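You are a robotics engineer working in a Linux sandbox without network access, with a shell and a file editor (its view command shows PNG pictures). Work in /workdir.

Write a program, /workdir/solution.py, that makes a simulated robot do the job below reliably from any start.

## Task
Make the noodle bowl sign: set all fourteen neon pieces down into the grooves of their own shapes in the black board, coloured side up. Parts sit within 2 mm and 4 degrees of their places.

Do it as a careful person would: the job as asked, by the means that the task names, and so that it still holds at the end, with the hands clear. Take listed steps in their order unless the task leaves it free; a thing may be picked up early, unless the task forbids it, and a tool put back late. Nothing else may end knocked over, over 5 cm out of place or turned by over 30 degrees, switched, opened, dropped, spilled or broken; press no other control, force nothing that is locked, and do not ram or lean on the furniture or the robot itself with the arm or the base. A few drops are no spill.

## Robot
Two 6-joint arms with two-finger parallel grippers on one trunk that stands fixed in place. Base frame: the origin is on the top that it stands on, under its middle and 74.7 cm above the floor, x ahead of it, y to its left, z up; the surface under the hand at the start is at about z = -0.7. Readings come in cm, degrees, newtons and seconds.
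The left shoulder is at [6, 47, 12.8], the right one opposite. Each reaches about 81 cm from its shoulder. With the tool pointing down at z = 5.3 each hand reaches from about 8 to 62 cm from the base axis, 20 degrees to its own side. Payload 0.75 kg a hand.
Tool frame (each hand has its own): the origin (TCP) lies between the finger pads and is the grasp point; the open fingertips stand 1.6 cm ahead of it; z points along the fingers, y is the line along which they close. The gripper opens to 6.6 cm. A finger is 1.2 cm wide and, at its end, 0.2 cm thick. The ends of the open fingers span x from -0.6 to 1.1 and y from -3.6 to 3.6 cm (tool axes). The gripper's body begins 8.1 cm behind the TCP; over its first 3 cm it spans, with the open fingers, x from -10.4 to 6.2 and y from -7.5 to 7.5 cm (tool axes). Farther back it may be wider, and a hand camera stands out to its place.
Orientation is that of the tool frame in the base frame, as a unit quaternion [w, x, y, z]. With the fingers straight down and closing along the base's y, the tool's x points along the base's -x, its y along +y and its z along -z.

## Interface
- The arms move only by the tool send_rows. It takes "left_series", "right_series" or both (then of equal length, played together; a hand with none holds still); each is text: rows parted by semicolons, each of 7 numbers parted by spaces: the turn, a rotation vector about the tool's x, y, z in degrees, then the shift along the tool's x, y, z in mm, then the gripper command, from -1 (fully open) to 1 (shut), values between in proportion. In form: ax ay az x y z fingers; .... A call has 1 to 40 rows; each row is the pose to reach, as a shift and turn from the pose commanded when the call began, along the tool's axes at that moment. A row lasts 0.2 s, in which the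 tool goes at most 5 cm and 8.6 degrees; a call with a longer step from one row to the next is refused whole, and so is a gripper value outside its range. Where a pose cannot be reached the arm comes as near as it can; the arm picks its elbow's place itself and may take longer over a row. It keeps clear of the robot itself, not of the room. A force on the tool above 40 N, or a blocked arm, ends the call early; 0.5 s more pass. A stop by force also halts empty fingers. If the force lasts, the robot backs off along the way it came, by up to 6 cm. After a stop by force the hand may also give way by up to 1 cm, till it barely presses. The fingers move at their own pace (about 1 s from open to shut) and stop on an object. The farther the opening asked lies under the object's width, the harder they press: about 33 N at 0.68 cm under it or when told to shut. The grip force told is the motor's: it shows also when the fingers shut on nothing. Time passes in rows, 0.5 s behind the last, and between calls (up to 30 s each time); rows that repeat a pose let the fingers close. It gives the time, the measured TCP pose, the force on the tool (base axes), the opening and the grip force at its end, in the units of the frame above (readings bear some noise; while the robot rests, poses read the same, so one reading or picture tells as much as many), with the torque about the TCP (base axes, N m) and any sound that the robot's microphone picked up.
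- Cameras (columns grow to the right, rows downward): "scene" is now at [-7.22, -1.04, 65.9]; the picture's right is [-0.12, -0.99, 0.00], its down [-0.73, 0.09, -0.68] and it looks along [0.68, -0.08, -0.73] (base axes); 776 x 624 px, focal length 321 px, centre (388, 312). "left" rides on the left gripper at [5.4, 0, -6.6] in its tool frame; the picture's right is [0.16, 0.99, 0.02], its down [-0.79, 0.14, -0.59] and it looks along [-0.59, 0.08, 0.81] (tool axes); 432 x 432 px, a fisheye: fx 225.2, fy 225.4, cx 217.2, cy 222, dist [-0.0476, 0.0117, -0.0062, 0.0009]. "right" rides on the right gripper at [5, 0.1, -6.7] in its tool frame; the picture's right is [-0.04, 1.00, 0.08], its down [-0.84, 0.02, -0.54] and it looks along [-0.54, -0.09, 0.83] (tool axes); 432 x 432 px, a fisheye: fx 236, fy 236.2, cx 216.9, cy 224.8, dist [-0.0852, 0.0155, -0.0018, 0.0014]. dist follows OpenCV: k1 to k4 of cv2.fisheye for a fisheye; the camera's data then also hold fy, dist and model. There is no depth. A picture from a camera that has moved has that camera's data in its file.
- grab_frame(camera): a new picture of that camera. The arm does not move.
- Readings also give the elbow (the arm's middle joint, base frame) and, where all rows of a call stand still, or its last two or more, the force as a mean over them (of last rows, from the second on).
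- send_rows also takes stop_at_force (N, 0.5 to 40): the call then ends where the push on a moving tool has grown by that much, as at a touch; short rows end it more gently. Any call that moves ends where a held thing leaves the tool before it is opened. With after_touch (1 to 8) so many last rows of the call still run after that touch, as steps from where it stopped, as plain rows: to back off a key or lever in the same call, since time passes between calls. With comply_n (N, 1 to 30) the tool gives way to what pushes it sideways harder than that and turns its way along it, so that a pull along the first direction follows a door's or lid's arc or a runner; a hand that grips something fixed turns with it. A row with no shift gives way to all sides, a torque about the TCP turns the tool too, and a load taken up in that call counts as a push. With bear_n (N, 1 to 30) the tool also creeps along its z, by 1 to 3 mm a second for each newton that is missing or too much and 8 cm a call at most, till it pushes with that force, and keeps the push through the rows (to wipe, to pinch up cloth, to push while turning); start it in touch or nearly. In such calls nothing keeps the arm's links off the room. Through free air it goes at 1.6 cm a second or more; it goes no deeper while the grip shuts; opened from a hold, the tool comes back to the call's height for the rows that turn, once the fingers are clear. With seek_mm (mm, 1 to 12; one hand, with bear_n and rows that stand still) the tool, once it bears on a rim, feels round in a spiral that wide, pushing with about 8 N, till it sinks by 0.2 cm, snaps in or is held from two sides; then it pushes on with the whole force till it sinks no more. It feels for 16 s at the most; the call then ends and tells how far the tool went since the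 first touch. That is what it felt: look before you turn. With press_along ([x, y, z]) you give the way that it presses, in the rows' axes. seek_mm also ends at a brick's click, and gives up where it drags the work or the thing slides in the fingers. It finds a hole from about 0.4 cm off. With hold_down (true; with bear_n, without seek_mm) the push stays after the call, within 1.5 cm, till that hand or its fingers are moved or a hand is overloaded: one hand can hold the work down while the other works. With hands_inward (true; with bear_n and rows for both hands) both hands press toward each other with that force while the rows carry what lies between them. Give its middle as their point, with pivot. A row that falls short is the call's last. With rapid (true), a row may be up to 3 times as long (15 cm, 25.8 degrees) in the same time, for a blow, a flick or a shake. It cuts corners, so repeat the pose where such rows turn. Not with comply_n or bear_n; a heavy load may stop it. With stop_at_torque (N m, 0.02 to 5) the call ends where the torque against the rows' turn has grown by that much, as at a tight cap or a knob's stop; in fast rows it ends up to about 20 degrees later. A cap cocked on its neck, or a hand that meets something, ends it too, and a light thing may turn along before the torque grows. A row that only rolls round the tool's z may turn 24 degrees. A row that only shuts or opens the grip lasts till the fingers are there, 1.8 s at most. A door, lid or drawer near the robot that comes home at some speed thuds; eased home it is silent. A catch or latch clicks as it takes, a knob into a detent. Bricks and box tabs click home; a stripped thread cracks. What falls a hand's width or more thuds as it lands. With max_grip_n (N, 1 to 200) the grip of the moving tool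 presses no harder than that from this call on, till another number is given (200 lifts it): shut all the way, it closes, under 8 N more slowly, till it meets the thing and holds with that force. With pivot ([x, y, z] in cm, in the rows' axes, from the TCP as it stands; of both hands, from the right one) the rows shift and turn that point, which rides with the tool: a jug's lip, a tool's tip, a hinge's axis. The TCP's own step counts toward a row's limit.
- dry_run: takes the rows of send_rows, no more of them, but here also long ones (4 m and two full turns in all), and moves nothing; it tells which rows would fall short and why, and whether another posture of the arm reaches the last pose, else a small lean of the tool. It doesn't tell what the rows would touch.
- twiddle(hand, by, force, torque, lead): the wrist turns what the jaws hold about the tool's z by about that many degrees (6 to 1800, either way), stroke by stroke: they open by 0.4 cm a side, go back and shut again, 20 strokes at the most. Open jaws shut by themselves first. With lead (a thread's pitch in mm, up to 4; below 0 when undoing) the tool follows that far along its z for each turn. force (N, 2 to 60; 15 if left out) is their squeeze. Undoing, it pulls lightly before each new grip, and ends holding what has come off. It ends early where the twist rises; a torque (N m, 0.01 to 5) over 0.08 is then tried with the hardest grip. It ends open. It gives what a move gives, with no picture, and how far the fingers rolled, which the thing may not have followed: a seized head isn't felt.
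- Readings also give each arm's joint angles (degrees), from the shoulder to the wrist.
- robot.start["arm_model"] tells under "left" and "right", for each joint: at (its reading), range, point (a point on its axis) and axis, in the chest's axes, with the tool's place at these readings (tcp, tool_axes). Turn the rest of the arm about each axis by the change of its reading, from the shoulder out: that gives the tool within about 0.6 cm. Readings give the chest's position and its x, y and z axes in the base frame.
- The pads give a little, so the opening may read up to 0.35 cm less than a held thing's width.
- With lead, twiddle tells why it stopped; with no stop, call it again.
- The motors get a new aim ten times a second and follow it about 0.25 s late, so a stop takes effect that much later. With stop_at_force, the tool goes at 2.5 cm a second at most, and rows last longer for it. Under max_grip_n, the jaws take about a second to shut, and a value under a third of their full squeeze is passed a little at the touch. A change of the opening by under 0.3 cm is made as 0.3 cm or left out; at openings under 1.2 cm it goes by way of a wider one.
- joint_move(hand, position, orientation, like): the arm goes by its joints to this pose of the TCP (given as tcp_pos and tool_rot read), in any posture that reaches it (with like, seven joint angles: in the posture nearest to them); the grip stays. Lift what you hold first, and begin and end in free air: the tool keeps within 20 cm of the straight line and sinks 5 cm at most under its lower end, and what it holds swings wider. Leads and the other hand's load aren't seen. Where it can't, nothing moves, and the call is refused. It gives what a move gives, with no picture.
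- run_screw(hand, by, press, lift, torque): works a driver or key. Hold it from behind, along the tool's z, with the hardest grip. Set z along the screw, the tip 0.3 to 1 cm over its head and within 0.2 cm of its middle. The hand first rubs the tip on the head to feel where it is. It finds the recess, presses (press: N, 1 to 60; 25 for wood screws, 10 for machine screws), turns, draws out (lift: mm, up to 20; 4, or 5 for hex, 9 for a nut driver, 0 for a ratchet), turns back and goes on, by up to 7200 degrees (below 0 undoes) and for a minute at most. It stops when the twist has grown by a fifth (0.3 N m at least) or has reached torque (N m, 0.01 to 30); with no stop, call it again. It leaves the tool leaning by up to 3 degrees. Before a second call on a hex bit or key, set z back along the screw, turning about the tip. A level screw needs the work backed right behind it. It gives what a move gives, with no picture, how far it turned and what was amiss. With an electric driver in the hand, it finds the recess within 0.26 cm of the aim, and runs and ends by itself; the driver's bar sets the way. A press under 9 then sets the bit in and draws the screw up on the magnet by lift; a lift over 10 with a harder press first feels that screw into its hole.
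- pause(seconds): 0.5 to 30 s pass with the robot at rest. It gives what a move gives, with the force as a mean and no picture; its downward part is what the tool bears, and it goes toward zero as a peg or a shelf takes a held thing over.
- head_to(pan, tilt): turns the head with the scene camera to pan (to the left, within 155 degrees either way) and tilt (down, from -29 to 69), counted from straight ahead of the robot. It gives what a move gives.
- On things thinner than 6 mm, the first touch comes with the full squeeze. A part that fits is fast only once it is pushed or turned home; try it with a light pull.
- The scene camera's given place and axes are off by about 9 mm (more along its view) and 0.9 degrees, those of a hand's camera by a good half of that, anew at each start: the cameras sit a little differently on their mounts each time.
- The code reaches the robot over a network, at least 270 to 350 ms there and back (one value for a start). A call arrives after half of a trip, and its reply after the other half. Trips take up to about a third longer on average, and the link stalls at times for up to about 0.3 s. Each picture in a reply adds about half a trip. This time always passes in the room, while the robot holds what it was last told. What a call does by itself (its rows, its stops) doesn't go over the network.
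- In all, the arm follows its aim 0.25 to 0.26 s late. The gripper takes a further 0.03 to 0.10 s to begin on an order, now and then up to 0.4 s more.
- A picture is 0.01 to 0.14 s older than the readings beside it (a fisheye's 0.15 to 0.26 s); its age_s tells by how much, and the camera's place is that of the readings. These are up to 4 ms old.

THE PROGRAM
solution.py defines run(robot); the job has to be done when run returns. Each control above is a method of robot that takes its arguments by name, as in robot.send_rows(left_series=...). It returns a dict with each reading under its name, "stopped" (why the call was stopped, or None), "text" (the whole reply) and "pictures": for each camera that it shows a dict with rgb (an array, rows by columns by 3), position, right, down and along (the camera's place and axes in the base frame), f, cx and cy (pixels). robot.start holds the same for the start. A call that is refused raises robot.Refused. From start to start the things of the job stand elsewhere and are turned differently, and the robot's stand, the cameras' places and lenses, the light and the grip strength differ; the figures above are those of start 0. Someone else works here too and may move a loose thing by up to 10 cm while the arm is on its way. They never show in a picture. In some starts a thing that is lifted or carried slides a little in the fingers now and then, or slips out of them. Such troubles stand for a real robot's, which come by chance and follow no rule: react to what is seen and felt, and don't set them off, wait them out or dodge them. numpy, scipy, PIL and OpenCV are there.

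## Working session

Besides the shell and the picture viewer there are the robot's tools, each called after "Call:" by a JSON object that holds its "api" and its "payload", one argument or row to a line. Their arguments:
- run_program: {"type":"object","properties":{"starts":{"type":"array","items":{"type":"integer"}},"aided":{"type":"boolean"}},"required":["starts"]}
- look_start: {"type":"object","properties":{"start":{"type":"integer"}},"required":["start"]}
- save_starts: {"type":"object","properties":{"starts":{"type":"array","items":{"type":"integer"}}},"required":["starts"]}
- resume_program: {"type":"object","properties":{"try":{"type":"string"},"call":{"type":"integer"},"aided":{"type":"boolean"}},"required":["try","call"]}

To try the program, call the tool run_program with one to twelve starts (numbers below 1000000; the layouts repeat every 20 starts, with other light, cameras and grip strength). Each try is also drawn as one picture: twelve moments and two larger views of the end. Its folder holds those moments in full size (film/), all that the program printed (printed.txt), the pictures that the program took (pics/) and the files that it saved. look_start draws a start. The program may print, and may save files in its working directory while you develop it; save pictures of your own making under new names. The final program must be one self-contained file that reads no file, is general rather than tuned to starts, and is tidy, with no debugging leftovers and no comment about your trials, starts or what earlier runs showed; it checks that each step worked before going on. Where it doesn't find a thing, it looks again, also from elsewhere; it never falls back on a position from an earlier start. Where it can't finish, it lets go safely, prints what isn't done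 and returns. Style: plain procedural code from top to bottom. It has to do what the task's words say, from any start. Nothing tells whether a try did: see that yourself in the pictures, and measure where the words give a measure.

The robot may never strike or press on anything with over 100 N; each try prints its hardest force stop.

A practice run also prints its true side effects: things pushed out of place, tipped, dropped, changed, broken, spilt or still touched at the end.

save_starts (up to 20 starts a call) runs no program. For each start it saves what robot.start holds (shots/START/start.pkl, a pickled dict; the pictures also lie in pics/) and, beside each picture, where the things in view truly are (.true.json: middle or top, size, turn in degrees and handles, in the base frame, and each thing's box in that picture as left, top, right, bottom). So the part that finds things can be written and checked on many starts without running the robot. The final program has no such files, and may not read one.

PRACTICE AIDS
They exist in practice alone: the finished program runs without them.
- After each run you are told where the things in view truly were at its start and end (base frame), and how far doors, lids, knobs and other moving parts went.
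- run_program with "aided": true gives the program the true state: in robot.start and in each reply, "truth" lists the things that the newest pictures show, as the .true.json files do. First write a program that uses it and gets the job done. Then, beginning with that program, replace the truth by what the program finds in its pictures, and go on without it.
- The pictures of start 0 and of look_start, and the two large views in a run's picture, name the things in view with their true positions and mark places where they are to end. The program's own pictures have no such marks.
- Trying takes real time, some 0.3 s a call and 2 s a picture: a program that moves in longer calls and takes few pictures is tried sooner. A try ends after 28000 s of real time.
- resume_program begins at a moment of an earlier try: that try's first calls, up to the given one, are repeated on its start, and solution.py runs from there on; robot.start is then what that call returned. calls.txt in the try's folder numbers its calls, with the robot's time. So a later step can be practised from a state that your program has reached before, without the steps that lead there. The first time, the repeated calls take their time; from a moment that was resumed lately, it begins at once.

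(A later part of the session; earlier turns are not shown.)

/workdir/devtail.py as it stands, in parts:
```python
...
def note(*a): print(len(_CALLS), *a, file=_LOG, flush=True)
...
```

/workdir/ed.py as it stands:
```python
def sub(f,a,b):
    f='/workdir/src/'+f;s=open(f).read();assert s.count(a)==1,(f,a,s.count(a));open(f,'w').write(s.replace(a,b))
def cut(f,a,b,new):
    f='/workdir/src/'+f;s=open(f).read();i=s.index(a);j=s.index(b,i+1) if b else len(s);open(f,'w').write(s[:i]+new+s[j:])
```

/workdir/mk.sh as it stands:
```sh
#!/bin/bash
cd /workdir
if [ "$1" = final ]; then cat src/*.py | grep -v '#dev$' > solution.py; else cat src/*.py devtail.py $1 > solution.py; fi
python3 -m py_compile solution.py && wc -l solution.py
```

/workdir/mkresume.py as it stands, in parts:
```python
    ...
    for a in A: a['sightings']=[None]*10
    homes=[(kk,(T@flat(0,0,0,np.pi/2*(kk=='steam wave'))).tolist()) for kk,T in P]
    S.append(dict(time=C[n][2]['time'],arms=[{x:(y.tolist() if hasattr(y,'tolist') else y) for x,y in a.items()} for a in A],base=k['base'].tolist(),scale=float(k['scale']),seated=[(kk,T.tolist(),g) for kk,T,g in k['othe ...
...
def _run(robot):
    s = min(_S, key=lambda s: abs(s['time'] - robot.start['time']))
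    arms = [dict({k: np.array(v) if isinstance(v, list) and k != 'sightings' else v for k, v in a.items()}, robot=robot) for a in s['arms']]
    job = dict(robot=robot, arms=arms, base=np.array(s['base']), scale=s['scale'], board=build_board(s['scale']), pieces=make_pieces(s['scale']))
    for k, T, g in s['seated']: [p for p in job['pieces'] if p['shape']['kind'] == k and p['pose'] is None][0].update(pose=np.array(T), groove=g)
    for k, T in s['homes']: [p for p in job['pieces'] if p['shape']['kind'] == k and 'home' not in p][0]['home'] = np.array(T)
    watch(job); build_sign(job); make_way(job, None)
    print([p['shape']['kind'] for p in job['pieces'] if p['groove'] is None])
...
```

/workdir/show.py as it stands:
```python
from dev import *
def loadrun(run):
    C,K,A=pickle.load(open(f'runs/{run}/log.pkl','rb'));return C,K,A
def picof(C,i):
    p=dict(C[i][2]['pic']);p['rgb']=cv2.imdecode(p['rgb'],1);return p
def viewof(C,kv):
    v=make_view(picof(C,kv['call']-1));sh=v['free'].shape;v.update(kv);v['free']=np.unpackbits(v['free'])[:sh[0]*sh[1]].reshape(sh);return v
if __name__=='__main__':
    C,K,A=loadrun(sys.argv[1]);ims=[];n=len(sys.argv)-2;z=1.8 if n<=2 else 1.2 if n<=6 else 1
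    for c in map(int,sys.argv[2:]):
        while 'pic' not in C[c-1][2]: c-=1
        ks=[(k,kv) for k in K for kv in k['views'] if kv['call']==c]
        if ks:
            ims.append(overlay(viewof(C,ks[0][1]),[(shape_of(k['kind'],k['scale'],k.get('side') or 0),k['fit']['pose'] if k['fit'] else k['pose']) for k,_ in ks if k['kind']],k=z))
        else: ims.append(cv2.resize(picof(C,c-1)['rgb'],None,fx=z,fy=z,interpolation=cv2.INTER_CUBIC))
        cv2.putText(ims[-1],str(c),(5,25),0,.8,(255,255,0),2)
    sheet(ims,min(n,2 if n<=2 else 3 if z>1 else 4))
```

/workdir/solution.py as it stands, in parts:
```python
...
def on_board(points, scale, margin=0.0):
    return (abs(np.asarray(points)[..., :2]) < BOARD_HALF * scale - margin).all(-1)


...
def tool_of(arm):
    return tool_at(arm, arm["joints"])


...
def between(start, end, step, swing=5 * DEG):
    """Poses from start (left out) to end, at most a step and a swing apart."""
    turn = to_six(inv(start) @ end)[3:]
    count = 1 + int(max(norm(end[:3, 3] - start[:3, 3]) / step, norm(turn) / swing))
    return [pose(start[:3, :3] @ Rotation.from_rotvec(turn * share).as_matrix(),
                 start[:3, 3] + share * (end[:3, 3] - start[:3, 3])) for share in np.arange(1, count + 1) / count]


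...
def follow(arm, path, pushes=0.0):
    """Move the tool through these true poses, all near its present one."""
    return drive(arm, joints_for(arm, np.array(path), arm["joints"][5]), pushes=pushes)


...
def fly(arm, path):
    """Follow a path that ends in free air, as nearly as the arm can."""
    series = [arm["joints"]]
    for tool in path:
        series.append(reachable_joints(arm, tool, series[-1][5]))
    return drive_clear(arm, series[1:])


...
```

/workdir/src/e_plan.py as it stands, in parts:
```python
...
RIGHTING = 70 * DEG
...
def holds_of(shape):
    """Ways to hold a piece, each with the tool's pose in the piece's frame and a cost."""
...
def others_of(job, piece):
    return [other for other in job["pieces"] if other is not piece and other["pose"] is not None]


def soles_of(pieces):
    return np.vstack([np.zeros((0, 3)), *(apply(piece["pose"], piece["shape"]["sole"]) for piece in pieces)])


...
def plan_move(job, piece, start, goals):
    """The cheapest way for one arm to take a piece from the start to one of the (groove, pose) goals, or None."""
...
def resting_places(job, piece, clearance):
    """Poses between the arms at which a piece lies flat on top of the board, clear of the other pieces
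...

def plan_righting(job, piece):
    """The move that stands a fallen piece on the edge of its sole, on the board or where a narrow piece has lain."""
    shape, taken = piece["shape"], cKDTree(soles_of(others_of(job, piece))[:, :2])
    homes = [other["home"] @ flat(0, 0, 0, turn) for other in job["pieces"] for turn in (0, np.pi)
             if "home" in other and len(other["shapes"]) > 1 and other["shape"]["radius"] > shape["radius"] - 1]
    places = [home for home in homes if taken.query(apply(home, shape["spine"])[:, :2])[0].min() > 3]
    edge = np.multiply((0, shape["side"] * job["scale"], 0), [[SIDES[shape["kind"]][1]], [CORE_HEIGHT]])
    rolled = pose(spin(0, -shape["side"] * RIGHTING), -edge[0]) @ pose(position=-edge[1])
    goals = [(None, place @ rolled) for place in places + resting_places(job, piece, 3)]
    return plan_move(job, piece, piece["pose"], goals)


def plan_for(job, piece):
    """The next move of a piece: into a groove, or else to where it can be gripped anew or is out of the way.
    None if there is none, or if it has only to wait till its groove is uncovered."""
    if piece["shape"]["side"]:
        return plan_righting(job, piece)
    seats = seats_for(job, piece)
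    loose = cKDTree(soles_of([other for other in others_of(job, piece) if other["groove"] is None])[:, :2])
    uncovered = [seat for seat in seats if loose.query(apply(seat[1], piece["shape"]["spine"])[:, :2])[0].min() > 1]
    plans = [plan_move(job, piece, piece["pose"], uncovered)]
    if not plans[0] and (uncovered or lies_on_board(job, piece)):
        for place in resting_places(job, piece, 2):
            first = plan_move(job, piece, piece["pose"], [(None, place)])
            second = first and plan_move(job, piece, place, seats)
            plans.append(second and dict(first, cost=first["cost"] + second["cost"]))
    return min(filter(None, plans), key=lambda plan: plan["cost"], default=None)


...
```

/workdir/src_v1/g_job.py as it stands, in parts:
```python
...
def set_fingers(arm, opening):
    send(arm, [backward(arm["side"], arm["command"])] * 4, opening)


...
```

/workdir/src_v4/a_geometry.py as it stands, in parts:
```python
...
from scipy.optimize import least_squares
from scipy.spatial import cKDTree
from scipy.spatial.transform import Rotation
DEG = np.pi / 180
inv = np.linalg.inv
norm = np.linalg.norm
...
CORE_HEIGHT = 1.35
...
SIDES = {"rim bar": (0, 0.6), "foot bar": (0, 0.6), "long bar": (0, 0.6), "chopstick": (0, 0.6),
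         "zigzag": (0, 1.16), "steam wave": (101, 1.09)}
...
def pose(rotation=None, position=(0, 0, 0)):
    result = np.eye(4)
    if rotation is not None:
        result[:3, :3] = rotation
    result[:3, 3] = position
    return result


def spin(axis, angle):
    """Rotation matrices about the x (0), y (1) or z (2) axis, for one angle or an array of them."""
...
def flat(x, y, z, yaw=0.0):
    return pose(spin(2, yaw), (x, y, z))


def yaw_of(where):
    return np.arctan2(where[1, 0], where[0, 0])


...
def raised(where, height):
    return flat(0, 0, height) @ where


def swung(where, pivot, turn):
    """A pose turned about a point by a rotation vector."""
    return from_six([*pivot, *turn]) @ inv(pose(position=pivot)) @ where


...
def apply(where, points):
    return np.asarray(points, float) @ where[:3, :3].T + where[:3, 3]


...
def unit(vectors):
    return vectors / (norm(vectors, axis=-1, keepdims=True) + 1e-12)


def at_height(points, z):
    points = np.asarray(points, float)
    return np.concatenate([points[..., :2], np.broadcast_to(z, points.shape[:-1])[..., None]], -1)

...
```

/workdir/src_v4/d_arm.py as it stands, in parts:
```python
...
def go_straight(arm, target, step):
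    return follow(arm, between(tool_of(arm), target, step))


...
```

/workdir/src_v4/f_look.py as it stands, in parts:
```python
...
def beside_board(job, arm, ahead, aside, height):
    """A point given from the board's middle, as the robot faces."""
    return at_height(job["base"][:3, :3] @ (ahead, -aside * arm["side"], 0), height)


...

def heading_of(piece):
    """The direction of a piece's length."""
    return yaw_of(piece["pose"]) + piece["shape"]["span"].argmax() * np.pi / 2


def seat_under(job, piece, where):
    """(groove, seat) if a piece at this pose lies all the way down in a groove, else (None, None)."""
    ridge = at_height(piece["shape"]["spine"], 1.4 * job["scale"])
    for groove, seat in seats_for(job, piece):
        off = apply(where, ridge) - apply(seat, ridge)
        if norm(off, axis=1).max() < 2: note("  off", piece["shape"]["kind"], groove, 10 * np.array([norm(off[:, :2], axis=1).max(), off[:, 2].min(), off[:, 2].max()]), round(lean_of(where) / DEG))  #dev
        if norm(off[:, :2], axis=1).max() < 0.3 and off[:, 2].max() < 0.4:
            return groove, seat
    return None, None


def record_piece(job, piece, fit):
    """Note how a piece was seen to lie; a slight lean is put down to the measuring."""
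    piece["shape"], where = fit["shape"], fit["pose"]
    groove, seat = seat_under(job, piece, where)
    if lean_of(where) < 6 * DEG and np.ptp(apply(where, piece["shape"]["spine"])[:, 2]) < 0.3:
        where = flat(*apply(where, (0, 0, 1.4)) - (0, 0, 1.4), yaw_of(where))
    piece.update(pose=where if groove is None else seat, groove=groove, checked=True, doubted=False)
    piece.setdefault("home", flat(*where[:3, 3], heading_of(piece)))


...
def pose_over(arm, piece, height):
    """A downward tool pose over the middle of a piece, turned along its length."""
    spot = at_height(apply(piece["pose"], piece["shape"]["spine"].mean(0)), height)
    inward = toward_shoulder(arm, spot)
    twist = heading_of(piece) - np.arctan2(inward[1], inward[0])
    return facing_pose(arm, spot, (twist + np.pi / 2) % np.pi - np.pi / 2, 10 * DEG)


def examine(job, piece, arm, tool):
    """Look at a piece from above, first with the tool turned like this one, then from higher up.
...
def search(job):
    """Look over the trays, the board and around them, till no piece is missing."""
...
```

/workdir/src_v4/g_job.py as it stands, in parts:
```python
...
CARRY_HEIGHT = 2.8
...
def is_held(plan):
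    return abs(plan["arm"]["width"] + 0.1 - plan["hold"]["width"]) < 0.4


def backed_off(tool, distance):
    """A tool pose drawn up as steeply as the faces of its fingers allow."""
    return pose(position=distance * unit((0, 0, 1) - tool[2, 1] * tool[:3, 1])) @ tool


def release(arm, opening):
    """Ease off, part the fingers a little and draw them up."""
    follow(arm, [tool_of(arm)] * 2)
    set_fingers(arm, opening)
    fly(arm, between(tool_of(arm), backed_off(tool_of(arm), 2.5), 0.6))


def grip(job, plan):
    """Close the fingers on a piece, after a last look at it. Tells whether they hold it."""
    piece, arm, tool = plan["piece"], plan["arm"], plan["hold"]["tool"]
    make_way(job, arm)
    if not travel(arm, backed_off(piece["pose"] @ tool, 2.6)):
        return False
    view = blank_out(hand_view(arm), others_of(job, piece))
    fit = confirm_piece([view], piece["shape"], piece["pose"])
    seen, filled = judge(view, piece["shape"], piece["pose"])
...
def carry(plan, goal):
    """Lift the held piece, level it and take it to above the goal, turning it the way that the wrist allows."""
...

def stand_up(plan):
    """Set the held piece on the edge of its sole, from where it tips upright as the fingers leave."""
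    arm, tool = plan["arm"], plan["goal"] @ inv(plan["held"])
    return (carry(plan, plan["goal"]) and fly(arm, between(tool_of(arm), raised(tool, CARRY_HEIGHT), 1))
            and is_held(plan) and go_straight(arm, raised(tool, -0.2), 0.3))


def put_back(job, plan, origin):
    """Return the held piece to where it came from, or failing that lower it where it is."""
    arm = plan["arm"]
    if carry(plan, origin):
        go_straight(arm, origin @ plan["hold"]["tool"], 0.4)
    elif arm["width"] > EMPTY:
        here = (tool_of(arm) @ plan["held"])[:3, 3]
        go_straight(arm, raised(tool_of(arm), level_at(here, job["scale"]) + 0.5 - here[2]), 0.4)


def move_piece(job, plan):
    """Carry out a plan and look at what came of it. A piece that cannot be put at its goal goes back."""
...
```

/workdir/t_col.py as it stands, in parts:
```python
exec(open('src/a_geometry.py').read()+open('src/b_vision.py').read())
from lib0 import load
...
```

```bash
cd /workdir && python3 - <<'E'
from ed import *
sub('g_job.py','''    """Ease off, part the fingers a little and draw them up."""
    follow(arm, [tool_of(arm)] * 2)
    set_fingers(arm, opening)
    fly(arm, between(tool_of(arm), backed_off(tool_of(arm), 2.5), 0.6))
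''','''    """Ease off, part the fingers a little and draw them up; if they lean, they first slide from under the piece."""
    follow(arm, [tool_of(arm)] * 2)
    set_fingers(arm, opening)
    here = tool_of(arm)
    aside = pose(position=-1.7 * here[2, 1] * at_height(here[:3, 1], 0)) @ here
    fly(arm, between(here, aside, 0.25) + between(aside, backed_off(aside, 2.5), 0.6))
''')
cut('e_plan.py','def plan_righting','def plan_for','''def tray_places(job, piece, clearance):
    """Poses at which a piece lies clear of the others, on ground that the pieces first took up in a tray."""
    taken, places = cKDTree(soles_of(others_of(job, piece))[:, :2]), []
    homes = np.vstack([other["home"] for other in job["pieces"] if "home" in other])
    for arm in job["arms"]:
        ground = homes[(homes @ beside_board(job, arm, 0, 1, 0) > 0) & ~on_board(homes, job["scale"])]
        if len(ground) > 100:
            hull = Delaunay(ground[:, :2])
            for x, y, yaw in product((0, -6, 6), (0, -6, 6), np.arange(0, 360, 30) * DEG):
                where = flat(*np.median(ground, axis=0) + (x, y, 0), yaw)
                spine = apply(where, piece["shape"]["spine"])[:, :2]
                if (hull.find_simplex(spine) >= 0).all() and taken.query(spine)[0].min() > clearance:
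                    places.append(where)
    return places


def plan_righting(job, piece):
    """The move that stands a fallen piece on the edge of its sole, in a tray or on the board."""
    shape = piece["shape"]
    edge = np.multiply((0, shape["side"] * job["scale"], 0), [[SIDES[shape["kind"]][1]], [CORE_HEIGHT]])
    rolled = pose(spin(0, -shape["side"] * RIGHTING), -edge[0]) @ pose(position=-edge[1])
    places = tray_places(job, piece, 3) + resting_places(job, piece, 3)
    return plan_move(job, piece, piece["pose"], [(None, place @ rolled) for place in places])


''')
sub('f_look.py','''piece.setdefault("home", flat(*where[:3, 3], heading_of(piece)))''','''piece.setdefault("home", soles_of([piece]))''')
sub('a_geometry.py','import cKDTree','import Delaunay, cKDTree')
cut('f_look.py','def heading_of','def seat_under','')
sub('f_look.py','''    twist = heading_of(piece) - np.arctan2(inward[1], inward[0])
''','''    twist = yaw_of(piece["pose"]) + piece["shape"]["span"].argmax() * np.pi / 2 - np.arctan2(inward[1], inward[0])
''')
s=open('mkresume.py').read()
s=s.replace("(T@flat(0,0,0,np.pi/2*(kk=='steam wave')))","T")
s=s.replace("""for k, T in s['homes']: [p for p in job['pieces'] if p['shape']['kind'] == k and 'home' not in p][0]['home'] = np.array(T)""","""for k, T in s['homes']: p = [p for p in job['pieces'] if p['shape']['kind'] == k and 'home' not in p][0]; p['home'] = apply(np.array(T), p['shape']['sole'])""")
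open('mkresume.py','w').write(s)
E
./mk.sh; grep -n "heading_of" solution.py; cat t_plan.py; cat dev.py | head -60; python3 mkresume.py 011_start2 011_start5 011_start11 011_start16 011_start19 011_start14 012_start24
```

```text
1672 solution.py
from dev import *
class R: pass
def one(i):
    rng=np.random.default_rng(i)
    s,t=load(i);sc,B,P=truth(t);rb=R();rb.start=s
    arms=[make_arm(rb,h) for h in('left','right')]
    for a in arms: a['base']=inv(B);a['model'][9:11]=rng.normal(0,3,2)*DEG
    job=dict(arms=arms,scale=sc,board=build_board(sc),base=inv(B),pieces=[dict(shape=build_shape(k,sc),pose=T,groove=None,tries=0) for k,T in P])
    for p in job['pieces']: p['shape']['holds']=holds_of(p['shape'])
    t0=time.time();o=[];rel=0
    for _ in range(40):
        plans=[plan_for(job,p) for p in job['pieces'] if p['groove'] is None]
        pl=min(filter(None,plans),key=lambda pl:urgency_of(job,pl),default=None)
        if not pl: break
        p=pl['piece'];h=pl['hold'];tilt=np.arcsin(h['tool'][2,0])/DEG;roll=np.arcsin(h['tool'][2,1])/DEG
        room=np.minimum(h['room'],finger_room(p['pose']@h['frame'],h['width'],soles_of(others_of(job,p)))).max()
        rel+=pl['groove'] is None
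        vs=min(slack_of(joints_for(pl['arm'],view_pair(pl['arm'],pose((T@h['tool'])[:3,:3],at_height(apply(T,p['shape']['spine'].mean(0)),6+p['shape']['radius']))))).min() for T in (p['pose'],pl['goal']))/DEG
        if pl['cost']>(6+3*(pl['groove'] is None)) or abs(roll)>3 or room<.35: o.append('%s %s c%.1f t%.0f/%.0f r%.2f v%.0f%s'%(p['shape']['kind'],pl['arm']['hand'][0],pl['cost'],tilt,roll,room,vs,' RELAY'*(pl['groove'] is None)))
        p['pose']=pl['goal'];p['groove']=pl['groove']
        for a in arms: a['parked']=a is not pl['arm']
    return ' '.join(map(str,(i,len(P),'%.0fs'%(time.time()-t0),'relays',rel,'LEFT',[p['shape']['kind'] for p in job['pieces'] if p['groove'] is None],' | '.join(o))))
from multiprocessing import Pool
with Pool(2) as p:
    for l in p.imap(one,range(int(sys.argv[1]),int(sys.argv[2]))): print(l,flush=True)
import glob,pickle,time,sys
exec(''.join(open(f).read()+'\n' for f in sorted(glob.glob('/workdir/src/*.py'))))
from lib0 import load
np.set_printoptions(linewidth=200,suppress=True,precision=2)
NM={'neon chopstick bar':'chopstick','neon letter p':'letter P','neon letter h':'letter H','neon letter o':'letter O'}
_C={k:(lambda so:(so.min(0)+so.max(0))/2)(build_shape(k,1)['sole']) for k in KINDS}
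def truth(t):
    b=t[0];sc=(b['size'][0]+b['size'][1])/70;B=flat(*b['centre'][:2],b['foot_top_z'][1],b['yaw']*DEG);out=[]
    for x in t:
        if x['name'].startswith('neon'):
            k=NM.get(x['name'],x['name'][5:]);c=_C[k]*sc
            out.append((k,inv(B)@flat(*x['centre'][:2],x['foot_top_z'][0],x['yaw']*DEG)@flat(-c[0],-c[1],0)))
    return sc,B,out
def six(T): return to_six(T)*[10,10,10,1/DEG,1/DEG,1/DEG]
def overlay(view,items=(),board=None,k=2,reach=3):
    im=view['rgb'].copy();im[view['free']==0]=im[view['free']==0]*.8+[0,0,50]
    im=cv2.resize(np.clip(im,0,255).astype(np.uint8),None,fx=k,fy=k,interpolation=cv2.INTER_CUBIC)
    def dots(px,off):
        for p,o in zip(px,off):
            cv2.circle(im,tuple(np.round(((p+.5)*k-.5)*8).astype(int)),6,(0,255,255) if abs(o)<.8 else (255,0,255) if np.isfinite(o) else (0,0,255),-1,cv2.LINE_AA,3)
    for sh,T in items:
        p,g,o=measure_piece(view,sh,T,reach);dots(pixels_of(view,apply(T,p)),o)
    if board:
        p,g,o=measure_board(view,visible_board_edges(board,view['pose'][:3,3]),np.eye(4),reach);dots(pixels_of(view,p),o)
    return im
def sheet(ims,n,name='v/m.png'):
    ims=list(ims)
    while len(ims)%n: ims.append(ims[0]*0)
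    cv2.imwrite(name,np.vstack([np.hstack(ims[i:i+n]) for i in range(0,len(ims),n)])[...,::-1])
def setview(e):
    v=make_view(dict(e['pic'],rgb=cv2.imdecode(e['pic']['rgb'],1)));v.update(pose=e['pose'],white=e['white'],free=np.unpackbits(e['free']).reshape(432,432));return v
import functools
shape_of=functools.lru_cache(None)(build_shape)
LAST=[]
def note(*a): pass
def keep(*a): pass
011_start2 1647 2929.3 1647 2929.3 s send_rows
011_start5 848 1756.9 848 1756.9 s send_rows
011_start11 868 1739.7 868 1739.7 s send_rows
011_start16 1203 2266.1 1203 2266.1 s send_rows
011_start19 1166 2275.6 1166 2275.6 s send_rows
011_start14 1085 2186.7 1085 2186.7 s send_rows
012_start24 831 1718.0 831 1718.0 s send_rows
```

```bash
cd /workdir && ./mk.sh x_resume.py
```

```text
1682 solution.py
```

Call:
{"api": "resume_program", "payload": {
  "try": "011_start19",
  "call": 1166,
  "aided": true
}}

```text
start 19: the program ran to its end; ended at 3076 s after 383 calls; force stops 0; side effects: none; picture: runs/017_start19/film.png
truly, at the start (base frame, cm): grooved sign board middle [45.6, 5.6, -0.4], turned -169.0 degrees; neon bowl arc middle [46.7, 38.2, 0.4], turned -97.0 degrees; neon rim bar middle [41.9, -32.6, 0.4], turned -178.0 degrees; neon foot bar middle [23.2, 42.0, 0.4], turned 72.0 degrees; neon zigzag middle [38.6, 35.6, 0.4], turned 97.0 degrees; neon steam wave middle [34.1, 45.5, 0.4], turned 93.0 degrees; neon steam wave middle [29.6, 38.6, 0.4], turned -171.0 degrees; neon steam wave middle [32.8, 30.8, 0.4], turned -34.0 degrees; neon chopstick bar middle [48.2, -27.9, 0.4], turned -5.0 degrees; neon chopstick bar middle [31.9, -29.5, 0.4], turned -168.0 degrees; neon long bar middle [39.9, -38.0, 0.4], turned -174.0 degrees; neon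 letter p middle [51.7, -20.1, 0.4], turned 171.0 degrees; neon letter h middle [40.0, -21.7, 0.4], turned 175.0 degrees; neon letter o middle [27.6, -22.9, 0.4], turned 7.0 degrees; neon accent hook middle [24.2, 29.8, 0.4], turned 86.0 degrees; grey parts tray middle [38.1, 38.2, -0.2], turned -85.0 degrees
truly, at the end (base frame, cm): grooved sign board middle [45.6, 5.6, -0.4], turned -169.0 degrees; neon bowl arc middle [50.9, 13.9, 0.6], turned -169.0 degrees; neon rim bar middle [52.1, 7.5, 0.6], turned -169.0 degrees; neon foot bar middle [49.8, 20.1, 0.6], turned 10.0 degrees; neon zigzag middle [51.3, 11.6, 0.6], turned -170.0 degrees; neon steam wave middle [58.3, -1.7, 0.6], turned -168.0 degrees; neon steam wave middle [61.7, 1.2, 0.6], turned 10.0 degrees; neon steam wave middle [54.1, -0.2, 0.6], turned -170.0 degrees; neon chopstick bar middle [45.2, -2.1, 0.6], turned -106.0 degrees; neon chopstick bar middle [48.6, -2.3, 0.6], turned -101.0 degrees; neon long bar middle [37.9, 4.3, 0.6], turned 101.0 degrees; neon letter p middle [34.1, -7.1, 0.6], turned -170.0 degrees; neon letter h middle [32.7, 1.5, 0.6], turned 10.0 degrees; neon letter o middle [29.9, 13.6, 0.6], turned -169.0 degrees; neon accent hook middle [31.9, 7.9, 0.6], turned -170.0 degrees; yellow jumper plug middle [31.9, -56.7, 0.1], turned -112.0 degrees
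[]
calls 383 real 854
```

```bash
cd /workdir && python3 ev.py 017 | cut -c1-220
```

```text
# 017_start19 moves 13 wiggles 7 unconf 2 checks 4 calls 383 n 14 xy 1.4 z 0.7..0.7 yaw 1.5 tilt 0 []
     :: 0 SEARCH 4
    rim bar left FALLEN None 2.8 tilt 22 22 lean 4 :: 47 NOT RIGHTED
    chopstick right FALLEN None 0.5 tilt 0 -22 lean 0 :: 75 RIGHTED
    rim bar left FALLEN None 0.7 tilt 0 22 lean 0 :: 100 RIGHTED
    chopstick right FALLEN None 1.0 tilt 11 -22 lean 8 :: 126 NOT RIGHTED
    chopstick right FALLEN None 0.6 tilt 0 -22 lean 0 :: 153 NOT RIGHTED
    chopstick right FALLEN None 0.8 tilt 0 -22 lean 0 :: 177 RIGHTED
    long bar left FALLEN None 1.0 tilt 0 -22 lean 0 :: 217 NOT DOWN [ 0.1  0.6 -3.6  0.0 -0.3  0.0]
    long bar left FALLEN None 1.0 tilt 0 -22 lean 0 :: 217 GRIP FAILED
    long bar left FALLEN None 1.4 tilt 0 -22 lean 0 :: 244 RIGHTED
    long bar left  3 0.5 tilt 0 0 lean 0 :: 273 NOT SEATED
```

```bash
cd /workdir && cat > tr.py <<'E'
from show import *
C,K,A=loadrun(sys.argv[1]);nm=sys.argv[2]
for i in range(int(sys.argv[3])-1,int(sys.argv[4])):
    n,kw,d=C[i]
    if n=='grab_frame': continue
    h='left' if 'left_series' in kw else 'right'
    t=[(x['centre'],x['yaw'],x.get('tilt')) for x in d.get('truth',[]) if nm in x['name']]
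    t=sorted(t,key=lambda x:norm(np.array(x[0])-d[h+'_tcp_pos']))[:1]
    print(i+1,len(kw.get(h+'_series','').split(';')),d.get(h+'_gripper_width'),d.get(h+'_tcp_pos'),d.get(h+'_contact_force'),*t)
E
python3 tr.py 017_start19 'rim' 36 44; echo; python3 tr.py 017_start19 chop 114 123; echo;  python3 tr.py 017_start19 chop 141 150; echo; python3 tr.py 017_start19 long 255 271;  sed -n '/^250/,/^274/p' runs/017_start19/notes.txt | grep -v "  off [^l]" | cut -c1-170
```

```text
36 3 1.87 [47.59, -7.14, 2.85] [-13.9, 17.5, -0.4] ([47.6, -7.3, 1.5], 177.0, 90)
37 40 1.87 [36.36, 33.91, 4.22] [9.9, -5.8, -3.6] ([36.9, 34.4, 3.6], -28.0, 91)
38 4 1.87 [35.78, 36.22, 4.15] [4.9, -3.3, -1.7] ([36.2, 36.8, 3.5], -19.0, 91)
39 14 1.87 [36.7, 37.82, 3.8] [-8.3, -0.5, 1.6] ([36.3, 37.2, 3.2], -20.0, 21)
40 10 1.87 [36.71, 37.8, 1.29] [-7.0, 1.3, 8.6] ([36.3, 37.2, 0.8], -20.0, 21)
41 2 1.87 [36.71, 37.81, 1.3] [4.2, 0.1, -0.7] ([36.3, 37.2, 0.8], -20.0, 21)
42 3 2.42 [36.65, 37.63, 1.51] [3.7, -0.2, 0.9] ([35.9, 36.2, 0.0], -20.0, 90)
43 9 2.47 [37.41, 40.24, 3.02] [-0.2, -0.8, -6.8] ([35.9, 36.2, 0.0], -20.0, 90)
44 17 6.6 [34.34, 32.91, 15.12] [-2.4, 1.3, -3.8] ([35.9, 36.2, 0.0], -20.0, 90)

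114 2 3.3 [48.05, -18.81, 1.82] [11.1, 4.4, -1.5] ([47.7, -17.7, 0.9], -87.0, 90)
115 1 3.3 [48.21, -18.74, 1.94] [-13.5, -6.6, 2.3] ([47.7, -17.7, 0.9], -87.0, 90)
116 3 1.87 [48.24, -18.72, 1.93] [-5.2, -2.5, 1.6] ([47.8, -17.7, 0.9], -88.0, 90)
117 37 1.87 [39.91, -29.71, 4.81] [7.1, 5.5, -2.7] ([39.4, -30.5, 3.4], 39.0, 90)
118 14 1.87 [40.74, -31.26, 4.15] [-10.6, -1.1, 1.6] ([39.5, -30.9, 3.3], 41.0, 20)
119 10 1.87 [40.59, -31.21, 1.42] [-11.1, -1.6, 6.6] ([39.4, -30.9, 0.5], 41.0, 20)
120 2 1.87 [40.52, -31.26, 1.45] [-5.5, 0.9, -0.6] ([39.3, -30.9, 0.6], 41.0, 19)
121 3 2.39 [40.44, -31.17, 1.6] [1.5, -0.6, 2.8] ([38.5, -30.1, 0.0], 41.0, 90)
122 9 2.47 [42.09, -33.36, 3.2] [-6.0, -0.2, -0.9] ([38.5, -30.1, 0.0], 41.0, 90)
123 11 6.6 [41.02, -32.87, 11.97] [10.3, 2.7, 0.0] ([38.5, -30.1, 0.0], 41.0, 90)

141 2 3.25 [39.57, -28.74, 1.7] [-8.6, -6.4, 9.0] ([38.5, -30.1, 0.0], 41.0, 90)
142 3 3.25 [39.57, -28.74, 1.7] [0.3, 3.0, 12.7] ([38.5, -30.1, 0.0], 41.0, 90)
143 3 1.87 [39.52, -28.66, 1.48] [1.6, 2.2, 5.2] ([38.5, -30.0, 0.0], 42.0, 90)
144 11 1.87 [40.27, -29.2, 5.09] [-2.6, -2.0, 0.2] ([39.3, -30.5, 3.6], 41.0, 90)
145 14 1.87 [41.31, -30.71, 4.15] [-9.2, -0.6, 0.8] ([39.5, -30.9, 3.2], 41.0, 20)
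146 10 1.87 [41.33, -30.66, 1.41] [-4.8, -1.8, 5.7] ([39.5, -30.8, 0.5], 41.0, 20)
147 2 1.87 [41.26, -30.68, 1.42] [-0.7, 0.8, -1.4] ([39.4, -30.9, 0.5], 41.0, 20)
148 3 2.47 [41.23, -30.64, 1.59] [-1.4, -0.5, 0.1] ([38.7, -30.0, 0.0], 41.0, 90)
149 9 2.47 [42.84, -32.76, 3.12] [-0.5, 1.2, -5.6] ([38.7, -30.0, 0.0], 41.0, 90)
150 11 6.6 [41.23, -32.71, 11.95] [7.6, 2.1, -0.9] ([38.7, -30.0, 0.0], 41.0, 90)

255 30 1.07 [37.74, 3.73, 6.04] [-8.8, 12.0, -2.0] ([37.8, 4.9, 4.5], 101.0, 0)
257 6 1.07 [37.87, 3.47, 3.61] [-0.4, -1.4, 2.6] ([38.0, 4.6, 2.0], 100.0, 1)
259 2 1.07 [37.74, 3.36, 2.7] [3.6, -5.8, 6.6] ([37.8, 4.5, 1.1], 100.0, 0)
260 2 1.07 [37.74, 3.35, 2.7] [-9.1, 12.1, 2.4] ([37.8, 4.5, 1.1], 100.0, 1)
261 17 1.07 [37.8, 3.53, 2.44] [8.5, -10.7, -0.8] ([37.9, 4.7, 0.9], 100.0, 1)
262 17 1.07 [37.82, 3.51, 2.42] [7.1, -10.4, 3.9] ([37.9, 4.6, 0.8], 100.0, 1)
263 17 1.07 [37.78, 3.58, 2.4] [2.7, -4.8, -1.6] ([37.9, 4.7, 0.9], 100.0, 1)
264 17 1.07 [37.76, 3.58, 2.39] [2.1, -4.4, 3.1] ([37.8, 4.7, 0.8], 101.0, 1)
265 17 1.07 [37.78, 3.66, 2.42] [-4.6, 5.3, -2.0] ([37.9, 4.8, 0.9], 101.0, 1)
266 17 1.07 [37.8, 3.67, 2.4] [2.5, -3.7, 0.4] ([37.9, 4.8, 0.9], 101.0, 1)
267 2 1.07 [37.8, 3.67, 2.4] [10.1, -11.5, 0.7] ([37.9, 4.8, 0.9], 101.0, 1)
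268 3 2.47 [37.8, 3.68, 2.39] [5.4, -7.0, -0.4] ([37.9, 4.8, 0.9], 101.0, 1)
269 6 2.47 [37.71, 3.73, 4.6] [0.7, -1.2, -5.4] ([37.9, 4.8, 0.9], 101.0, 1)
270 9 6.6 [31.93, 5.05, 18.42] [5.7, -9.9, 2.0] ([37.9, 4.8, 0.9], 101.0, 1)
250 close True 207 1.0 0.82 1.0 [-3.2 -0.1 -0.3  0.0 -0.0 -0.0]
254 shut 1.07 [-0.1  0.4 -0.2 -0.0 -0.0 -0.2]
256 held 112 0.99 [-0.3 -0.4  1.4 -0.3 -0.3 -0.0] [3.2 0.1 0.5 3.0 0.5 0.1]
256 track 318 1.0 [-0.0  0.6  0.7  0.0  0.1 -0.0]
258 held 115 1.0 [ 0.4  0.0  0.4 -0.1 -0.0  0.0] [3.2 0.1 0.5 3.0 0.5 0.1]
258 track 218 1.0 [-0.1  0.0  0.5 -0.0  0.0 -0.0]
261 WIGGLE [ 1.9 -0.0 -2.4  0.0 -0.0  0.0]
262 press [ 1.5 -0.3 -2.7 -0.3  0.4 -0.1]
263 WIGGLE [ 2.5  0.1 -2.8  0.1 -0.1  0.0]
264 press [ 2.3  0.2 -3.0 -0.1  0.3 -0.1]
265 WIGGLE [ 3.4 -0.1 -2.5 -0.0 -0.5 -0.0]
266 press [ 3.1 -0.3 -2.9 -0.1  0.5 -0.1]
273 track 1805 0.99 [ 0.1 -0.4  0.4 -0.1  0.1  0.0]
273 aimed
273   off long bar 3 [6.2 0.6 5.8] 1
273   off letter O 12 [0.6 0.7 1.7] 1
273   off letter H 11 [0.7 1.2 2.2] 1
273   off letter P 10 [1.8 2.6 4.3] 2
273 NOT SEATED
277 track 1853 0.99 [ 0.0  0.1  0.5 -0.1  0.1  0.0]
277 aimed
277   off long bar 3 [6.1 0.7 5.6] 1
277   off letter O 12 [0.6 0.7 1.6] 1
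277   off letter H 11 [0.5 1.3 2.1] 1
277   off letter P 10 [1.1 2.4 3.6] 1
277 ===== long bar left  3 0.9 tilt 0 0 lean 1 [ 7.8 -0.6 -0.3]
279 close True 208 1.0 0.83 1.0 [ 0.4 -0.2  0.0 -0.0 -0.0  0.0]
287 shut 1.07 [ 0.1 -0.4  1.0 -0.1 -0.2 -0.1]
289 held 112 0.98 [-0.0 -0.4  0.6 -0.1 -0.3  0.1] [3.2 0.1 0.5 3.0 0.5 0.1]
289 track 297 1.0 [-0.1  0.3  0.2 -0.0  0.0 -0.0]
291 held 113 1.0 [ 0.4  0.1  0.4 -0.1 -0.1 -0.0] [3.2 0.2 0.5 2.9 0.5 0.1]
291 track 221 1.0 [-0.3  0.0  0.4 -0.0  0.0  0.0]
294 WIGGLE [ 1.6  0.8 -3.6  0.2 -0.3 -0.1]
295 press [ 1.5  0.9 -4.2 -0.1  0.4 -0.1]
302 track 1808 0.99 [ 0.4 -0.3  0.4 -0.1  0.1  0.0]
302 aimed
302   off long bar 3 [ 1.2 -0.7  0.6] 0
302   off letter O 12 [0.8 0.8 1.1] 0
302   off letter H 11 [0.6 1.2 1.4] 0
302   off letter P 10 [2.0 3.4 4.7] 2
307 aimed
307 ===== chopstick right  5 1.0 tilt 12 0 lean 0 [12.6 35.1 -0.6]
309 close True 142 1.0 1.0 1.0 [ 0.0  0.0 -0.3  0.2  0.0 -0.1]
315 shut 1.04 [ 1.0  0.0  0.4 -0.1  0.0  0.4]
318 held 64 1.0 [-0.6  0.0  0.1  0.4 -1.2 -0.1] [1.0 0.3 1.3 1.9 2.0 0.4]
318 track 205 1.0 [-0.6  0.2  1.5 -0.0  0.1  0.1]
320 held 61 0.95 [-0.1 -0.0 -0.0  0.5 -0.2  0.0] [1.0 0.3 1.3 1.8 2.0 0.4]
320 track 122 0.99 [ 0.1  0.6  1.3 -0.0 -0.0  0.1]
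323 WIGGLE [-1.0 -0.1 -3.6 -0.1  0.2  0.1]
324 press [-0.8  0.3 -5.1  0.1  0.1  0.0]
331 track 1207 0.98 [ 0.4 -0.8  1.0 -0.1  0.1 -0.2]
331 aimed
331   off long bar 3 [1.0 0.1 0.3] 0
331   off letter P 10 [1.1 0.5 1.4] 1
331 UNCONFIRMED accent hook 13 False True [0.8 0.4 1.0] 0.83 -0.4
335 aimed
335 ===== chopstick right  4 1.3 tilt 12 0 lean 0 [12.6 29.1 -0.6]
337 close True 141 0.99 1.0 1.0 [-0.0  0.3 -0.9  0.2 -0.0 -0.0]
345 shut 1.04 [ 0.2 -0.2 -0.4  0.1 -0.1 -0.2]
348 held 56 1.0 [-0.0  0.1  0.1 -0.4 -0.5 -0.3] [3.5 0.3 1.3 2.3 2.6 0.5]
348 track 168 1.0 [-0.3  0.3  1.7 -0.0 -0.0  0.2]
350 held 56 1.0 [-0.0 -0.0 -0.1  0.4 -0.0  0.1] [3.5 0.3 1.3 2.3 2.6 0.5]
350 track 92 0.99 [-0.0 -0.0  1.6 -0.0  0.0  0.2]
353 WIGGLE [-0.6  0.9 -4.7 -0.0  0.2 -0.1]
354 press [-0.5  0.4 -5.4 -0.4  0.0 -0.0]
361 track 1099 0.99 [ 0.5 -0.8  1.3 -0.0  0.1 -0.4]
361 aimed
361 check letter H
366 track 1373 0.99 [-0.1  0.3  0.3  0.0  0.0  0.0]
366 aimed
366   off letter H 11 [0.6 0.8 1.3] 0
366   off long bar 3 [ 1.1 -0.2  0.0] 0
366   off letter O 12 [0.8 1.2 2.1] 1
366   off letter P 10 [1.0 2.0 2.7] 1
366 check accent hook
370 track 1067 0.97 [ 0.3 -0.1  0.3  0.1 -0.0  0.0]
370 aimed
370   off long bar 3 [1.0 0.3 0.4] 0
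370   off letter O 12 [0.8 1.6 1.7] 0
370   off letter H 11 [0.9 0.8 1.8] 1
370 check letter P
376 track 1166 0.98 [-0.7 -0.3  0.7  0.0  0.1  0.0]
376 aimed
376   off letter P 10 [0.5 0.5 1.1] 1
376   off long bar 3 [ 1.0 -0.3 -0.3] 0
376   off letter H 11 [0.8 0.5 1.0] 0
376 check bowl arc
381 track 1358 1.0 [ 0.5  0.2  0.9  0.1 -0.0  0.1]
381 aimed
381 UNCONFIRMED long bar 3 False True [0.8 1.0 1.0] 0.88 0.1
```

```bash
cd /workdir && python3 - <<'E'
from ed import *
cut('g_job.py','def release','def grip(','''def release(arm, opening):
    """Ease off, part the fingers a little and draw them up."""
    follow(arm, [tool_of(arm)] * 2)
    set_fingers(arm, opening)
    fly(arm, between(tool_of(arm), backed_off(tool_of(arm), 2.5), 0.6))


''')
cut('g_job.py','def stand_up','def put_back','''def stand_up(plan):
    """Set the held piece on the edge of its sole, loosen the grip and nudge it upright with the upper finger."""
    arm, tool = plan["arm"], plan["goal"] @ inv(plan["held"])
    nudge = pose(position=-0.8 * unit(at_height(tool[:3, 1] * tool[2, 1], 0)))
    return (carry(plan, plan["goal"]) and fly(arm, between(tool_of(arm), raised(tool, CARRY_HEIGHT), 1))
            and is_held(plan) and go_straight(arm, raised(tool, -0.2), 0.3) and follow(arm, [tool_of(arm)] * 2)
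            and set_fingers(arm, arm["width"] + 0.3) and go_straight(arm, nudge @ tool_of(arm), 0.15))


''')
E
./mk.sh x_resume.py
```

```text
1682 solution.py
```

Call:
{"api": "resume_program", "payload": {
  "try": "011_start19",
  "call": 1166,
  "aided": true
}}

```text
start 19: the program ran to its end; ended at 3741 s after 743 calls; force stops 0; side effects: none; picture: runs/018_start19/film.png
truly, at the start (base frame, cm): grooved sign board middle [45.6, 5.6, -0.4], turned -169.0 degrees; neon bowl arc middle [46.7, 38.2, 0.4], turned -97.0 degrees; neon rim bar middle [41.9, -32.6, 0.4], turned -178.0 degrees; neon foot bar middle [23.2, 42.0, 0.4], turned 72.0 degrees; neon zigzag middle [38.6, 35.6, 0.4], turned 97.0 degrees; neon steam wave middle [34.1, 45.5, 0.4], turned 93.0 degrees; neon steam wave middle [29.6, 38.6, 0.4], turned -171.0 degrees; neon steam wave middle [32.8, 30.8, 0.4], turned -34.0 degrees; neon chopstick bar middle [48.2, -27.9, 0.4], turned -5.0 degrees; neon chopstick bar middle [31.9, -29.5, 0.4], turned -168.0 degrees; neon long bar middle [39.9, -38.0, 0.4], turned -174.0 degrees; neon letter p middle [51.7, -20.1, 0.4], turned 171.0 degrees; neon letter h middle [40.0, -21.7, 0.4], turned 175.0 degrees; neon letter o middle [27.6, -22.9, 0.4], turned 7.0 degrees; neon accent hook middle [24.2, 29.8, 0.4], turned 86.0 degrees; grey parts tray middle [38.1, 38.2, -0.2], turned -85.0 degrees
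truly, at the end (base frame, cm): grooved sign board middle [45.6, 5.6, -0.4], turned -169.0 degrees; neon bowl arc middle [50.9, 13.9, 0.6], turned -169.0 degrees; neon rim bar middle [52.1, 7.4, 0.6], turned -169.0 degrees; neon foot bar middle [49.8, 20.0, 0.6], turned 10.0 degrees; neon zigzag middle [51.3, 11.6, 0.6], turned -170.0 degrees; neon steam wave middle [58.3, -1.7, 0.6], turned -168.0 degrees; neon steam wave middle [61.7, 1.2, 0.6], turned 10.0 degrees; neon steam wave middle [54.1, -0.2, 0.6], turned -170.0 degrees; neon chopstick bar middle [48.6, -2.4, 0.6], turned -101.0 degrees; neon chopstick bar middle [38.3, -24.5, 0.0], turned 41.0 degrees; neon long bar middle [40.3, 5.5, 0.8], turned 118.0 degrees; neon letter p middle [34.1, -7.1, 0.6], turned -170.0 degrees; neon letter h middle [32.7, 1.5, 0.6], turned 10.0 degrees; neon letter o middle [29.9, 13.5, 0.6], turned -169.0 degrees; neon accent hook middle [31.9, 7.9, 0.6], turned -170.0 degrees; yellow jumper plug middle [31.9, -56.7, 0.1], turned -112.0 degrees
['long bar', 'chopstick']
calls 743 real 1503
```

```bash
cd /workdir && python3 ev.py 018 | cut -c1-220
```

```text
# 018_start19 moves 29 wiggles 3 unconf 1 checks 6 calls 743 n 14 xy 234.1 z -5.3..2.7 yaw 32.5 tilt 90 [(np.float64(234.0711645190335), np.float64(-5.305760021082358), np.float64(32.5), 90, 'chopstick'), (np.float64(26.
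     :: 0 SEARCH 4
    rim bar left FALLEN None 2.8 tilt 22 22 lean 4 :: 59 NOT RIGHTED
    chopstick right FALLEN None 0.5 tilt 0 -22 lean 0 :: 88 NOT RIGHTED
    rim bar left FALLEN None 0.7 tilt 0 22 lean 0 :: 117 NOT RIGHTED
    rim bar left FALLEN None 1.1 tilt 0 22 lean 0 :: 144 NOT RIGHTED
    rim bar left FALLEN None 1.1 tilt 0 22 lean 0 :: 171 RIGHTED
    chopstick right FALLEN None 0.6 tilt 0 -22 lean 0 :: 199 NOT RIGHTED
    chopstick right FALLEN None 0.8 tilt 0 -22 lean 0 :: 227 NOT RIGHTED
    chopstick right FALLEN None 0.5 tilt 0 22 lean 0 :: 257 NOT RIGHTED
    chopstick right FALLEN None 0.6 tilt 0 22 lean 0 :: 271 NOT DOWN [ 2.1 -1.5 -3.1  0.3 -0.0  0.0]
    chopstick right FALLEN None 0.6 tilt 0 22 lean 0 :: 271 GRIP FAILED
    chopstick right FALLEN None 0.8 tilt 0 22 lean 0 :: 286 NOT DOWN [ 2.2 -2.4 -3.0  0.4 -0.2  0.2]
    chopstick right FALLEN None 0.8 tilt 0 22 lean 0 :: 286 GRIP FAILED
    chopstick right FALLEN None 0.8 tilt 0 -22 lean 0 :: 316 NOT RIGHTED
    chopstick right FALLEN None 0.9 tilt 0 -22 lean 0 :: 345 NOT RIGHTED
    chopstick right FALLEN None 1.0 tilt 11 -22 lean 8 :: 371 NOT RIGHTED
    chopstick right FALLEN None 0.7 tilt 0 -22 lean 0 :: 400 NOT RIGHTED
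    chopstick right FALLEN None 0.7 tilt 0 -22 lean 0 :: 430 NOT RIGHTED
    chopstick right FALLEN None 0.9 tilt 0 -22 lean 0 :: 459 NOT RIGHTED
    chopstick right FALLEN None 0.9 tilt 0 -22 lean 0 :: 488 NOT RIGHTED
    chopstick right FALLEN None 1.0 tilt 11 22 lean 0 :: 518 NOT RIGHTED
    chopstick right FALLEN None 1.1 tilt 0 -22 lean 0 :: 546 RIGHTED
    long bar left FALLEN None 1.0 tilt 0 -22 lean 0 :: 587 NOT DOWN [ 0.6  2.7 -3.9 -0.0 -0.4 -0.4]
    long bar left FALLEN None 1.0 tilt 0 -22 lean 0 :: 587 GRIP FAILED
```

```bash
cd /workdir && python3 tr.py 018_start19 'rim' 48 55; echo; python3 tr.py 018_start19 chop 77 84; echo;  python3 tr.py 018_start19 rim 106 113; echo;  python3 tr.py 018_start19 chop 188 195;  echo;  python3 tr.py 018_start19 chop 246 253; sed -n '/^570/,$p' runs/018_start19/notes.txt | grep "====\|NOT\|shut\|RIGHT" | cut -c1-120
```

```text
48 15 1.87 [36.73, 38.07, 4.04] [-8.7, -0.6, 1.2] ([36.3, 37.1, 3.2], -20.0, 20)
49 10 1.87 [36.69, 37.97, 1.3] [-5.8, 0.1, 6.5] ([36.3, 37.1, 0.5], -20.0, 20)
50 2 1.87 [36.7, 37.97, 1.3] [5.3, -0.9, 0.0] ([36.3, 37.1, 0.5], -20.0, 20)
51 3 2.16 [36.7, 37.94, 1.42] [4.9, -0.3, 2.0] ([35.9, 36.0, 0.0], -20.0, 90)
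52 6 2.13 [36.81, 38.56, 1.39] [-9.0, -0.8, 4.8] ([35.9, 36.0, 0.0], -20.0, 90)
53 2 2.16 [36.8, 38.57, 1.4] [1.7, -0.2, 0.0] ([35.9, 36.0, 0.0], -20.0, 90)
54 3 2.68 [36.77, 38.45, 1.59] [2.3, -0.4, 2.4] ([35.9, 36.0, 0.0], -20.0, 90)
55 5 2.76 [37.27, 40.34, 3.04] [0.2, -0.9, -6.0] ([35.9, 36.0, 0.0], -20.0, 90)

77 14 1.87 [39.34, -25.59, 4.07] [-8.9, -2.0, 0.9] ([38.3, -25.1, 3.1], 41.0, 20)
78 10 1.87 [39.42, -25.44, 1.41] [-1.7, -2.3, 6.4] ([38.4, -24.9, 0.5], 40.0, 20)
79 2 1.87 [39.32, -25.48, 1.45] [3.7, 0.8, -0.9] ([38.3, -25.0, 0.5], 41.0, 20)
80 3 2.16 [39.26, -25.42, 1.56] [-3.4, 0.5, -0.3] ([37.6, -24.2, 0.0], 40.0, 90)
81 6 2.16 [39.68, -26.21, 1.5] [-10.1, -0.4, 1.5] ([37.6, -24.2, 0.0], 40.0, 90)
82 2 2.16 [39.69, -26.24, 1.49] [4.9, 1.0, -1.2] ([37.6, -24.2, 0.0], 40.0, 90)
83 3 2.7 [39.63, -26.17, 1.66] [4.8, 2.0, 0.3] ([37.6, -24.2, 0.0], 40.0, 90)
84 5 2.76 [40.77, -27.71, 3.21] [0.6, 1.3, -5.4] ([37.6, -24.2, 0.0], 40.0, 90)

106 14 1.87 [37.88, 37.08, 4.2] [-8.7, -1.2, 1.9] ([36.3, 37.1, 3.3], -50.0, 20)
107 10 1.87 [37.78, 37.03, 1.4] [0.5, -1.1, 6.8] ([36.2, 37.0, 0.5], -50.0, 20)
108 2 1.87 [37.78, 37.03, 1.41] [0.9, 0.3, 0.9] ([36.2, 37.0, 0.5], -50.0, 20)
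109 3 2.16 [37.78, 36.97, 1.49] [1.5, -0.4, 1.8] ([36.0, 36.8, 0.4], -50.0, 50)
110 6 2.16 [38.15, 37.38, 1.45] [-9.1, -1.3, 3.4] ([36.4, 37.2, 0.4], -51.0, 49)
111 2 2.16 [38.16, 37.39, 1.45] [5.6, 0.9, 0.7] ([36.4, 37.2, 0.4], -51.0, 49)
112 3 2.68 [38.1, 37.34, 1.64] [5.6, -0.3, 2.7] ([35.9, 36.8, 0.0], -51.0, 90)
113 5 2.76 [39.41, 38.59, 3.1] [-6.3, -0.6, 1.1] ([35.9, 36.8, 0.0], -51.0, 90)

188 14 1.87 [40.19, -24.98, 4.14] [-9.1, -2.0, 1.5] ([38.6, -25.0, 3.2], 41.0, 21)
189 10 1.87 [40.13, -24.84, 1.43] [-6.1, -2.2, 4.9] ([38.5, -24.9, 0.5], 41.0, 20)
190 2 1.87 [40.11, -24.84, 1.43] [2.7, 1.1, -1.8] ([38.5, -24.8, 0.5], 41.0, 20)
191 3 2.16 [40.04, -24.84, 1.49] [-0.5, -0.2, -0.7] ([37.9, -24.2, 0.0], 41.0, 90)
192 6 2.16 [40.46, -25.6, 1.47] [-9.8, -1.6, 1.9] ([37.9, -24.2, 0.0], 41.0, 90)
193 2 2.16 [40.44, -25.65, 1.48] [5.1, 1.8, -1.7] ([37.9, -24.2, 0.0], 41.0, 90)
194 3 2.68 [40.34, -25.53, 1.65] [-1.4, 0.3, 2.3] ([37.9, -24.2, 0.0], 41.0, 90)
195 5 2.76 [41.51, -27.06, 3.21] [-0.9, 1.2, -6.1] ([37.9, -24.2, 0.0], 41.0, 90)

246 14 1.87 [38.3, -24.3, 4.35] [0.7, 1.1, 4.0] ([38.9, -25.3, 3.2], -110.0, 21)
247 10 1.87 [38.44, -24.33, 1.63] [-3.4, -3.0, 7.9] ([39.0, -25.4, 0.5], -110.0, 20)
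248 2 1.87 [38.46, -24.32, 1.63] [3.0, 6.6, -3.3] ([39.0, -25.4, 0.5], -110.0, 20)
249 3 2.16 [38.55, -24.44, 1.75] [-0.9, -1.1, 0.9] ([39.9, -25.7, 0.0], -110.0, 90)
250 6 2.16 [37.79, -24.44, 1.7] [4.6, 4.3, -4.9] ([39.9, -25.7, 0.0], -110.0, 90)
251 2 2.13 [37.79, -24.43, 1.69] [2.2, 5.0, -3.8] ([39.9, -25.7, 0.0], -110.0, 90)
252 3 2.68 [37.89, -24.48, 1.87] [0.7, 2.3, 2.8] ([39.9, -25.7, 0.0], -110.0, 90)
253 5 2.73 [36.14, -24.05, 3.4] [4.5, 5.9, -5.2] ([39.9, -25.7, 0.0], -110.0, 90)
```

```bash
cd /workdir && cat > x_stand.py <<'E'

def build_sign(job):
    global DIAGONAL, RIGHTING
    search(job)
    piece = min([p for p in job['pieces'] if p['shape']['kind'] == 'chopstick'], key=lambda p: p['pose'][1, 3])
    V = [(28, 78), (26, 76), (30, 80), (28, 74)]
    for k in range(24):
        D, R = V[k % len(V)]
        DIAGONAL, RIGHTING = D * DEG, R * DEG
        for s in piece['shapes']: s['holds'] = holds_of(s)
        for _ in range(3):
            if piece['pose'] is None: search(job)
            if piece['pose'] is None: return
            if piece['shape']['side']: break
            plan = plan_move(job, piece, piece['pose'], [(None, piece['pose'])])
            if grip(job, plan):
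                arm = plan['arm']; t = tool_of(arm)
                u = swung(raised(t, 0.8), piece['pose'][:3, 3] + (0, 0, 1.8), piece['pose'][:3, 0] * 42 * DEG * (1 if k // 4 % 2 else -1))
                fly(arm, between(t, raised(t, 1), 0.5) + between(raised(t, 1), u, 1))
                release(arm, 3.0)
            examine(job, piece, plan['arm'], tool_of(plan['arm']))
        plan = plan_for(job, piece)
        if not plan: note('FAIL no plan', D, R); continue
        note('FAIL variant', D, R)
        move_piece(job, plan)
E
cat x_resume.py x_stand.py > x_tmp.py; ./mk.sh x_tmp.py
```

```text
1707 solution.py
```

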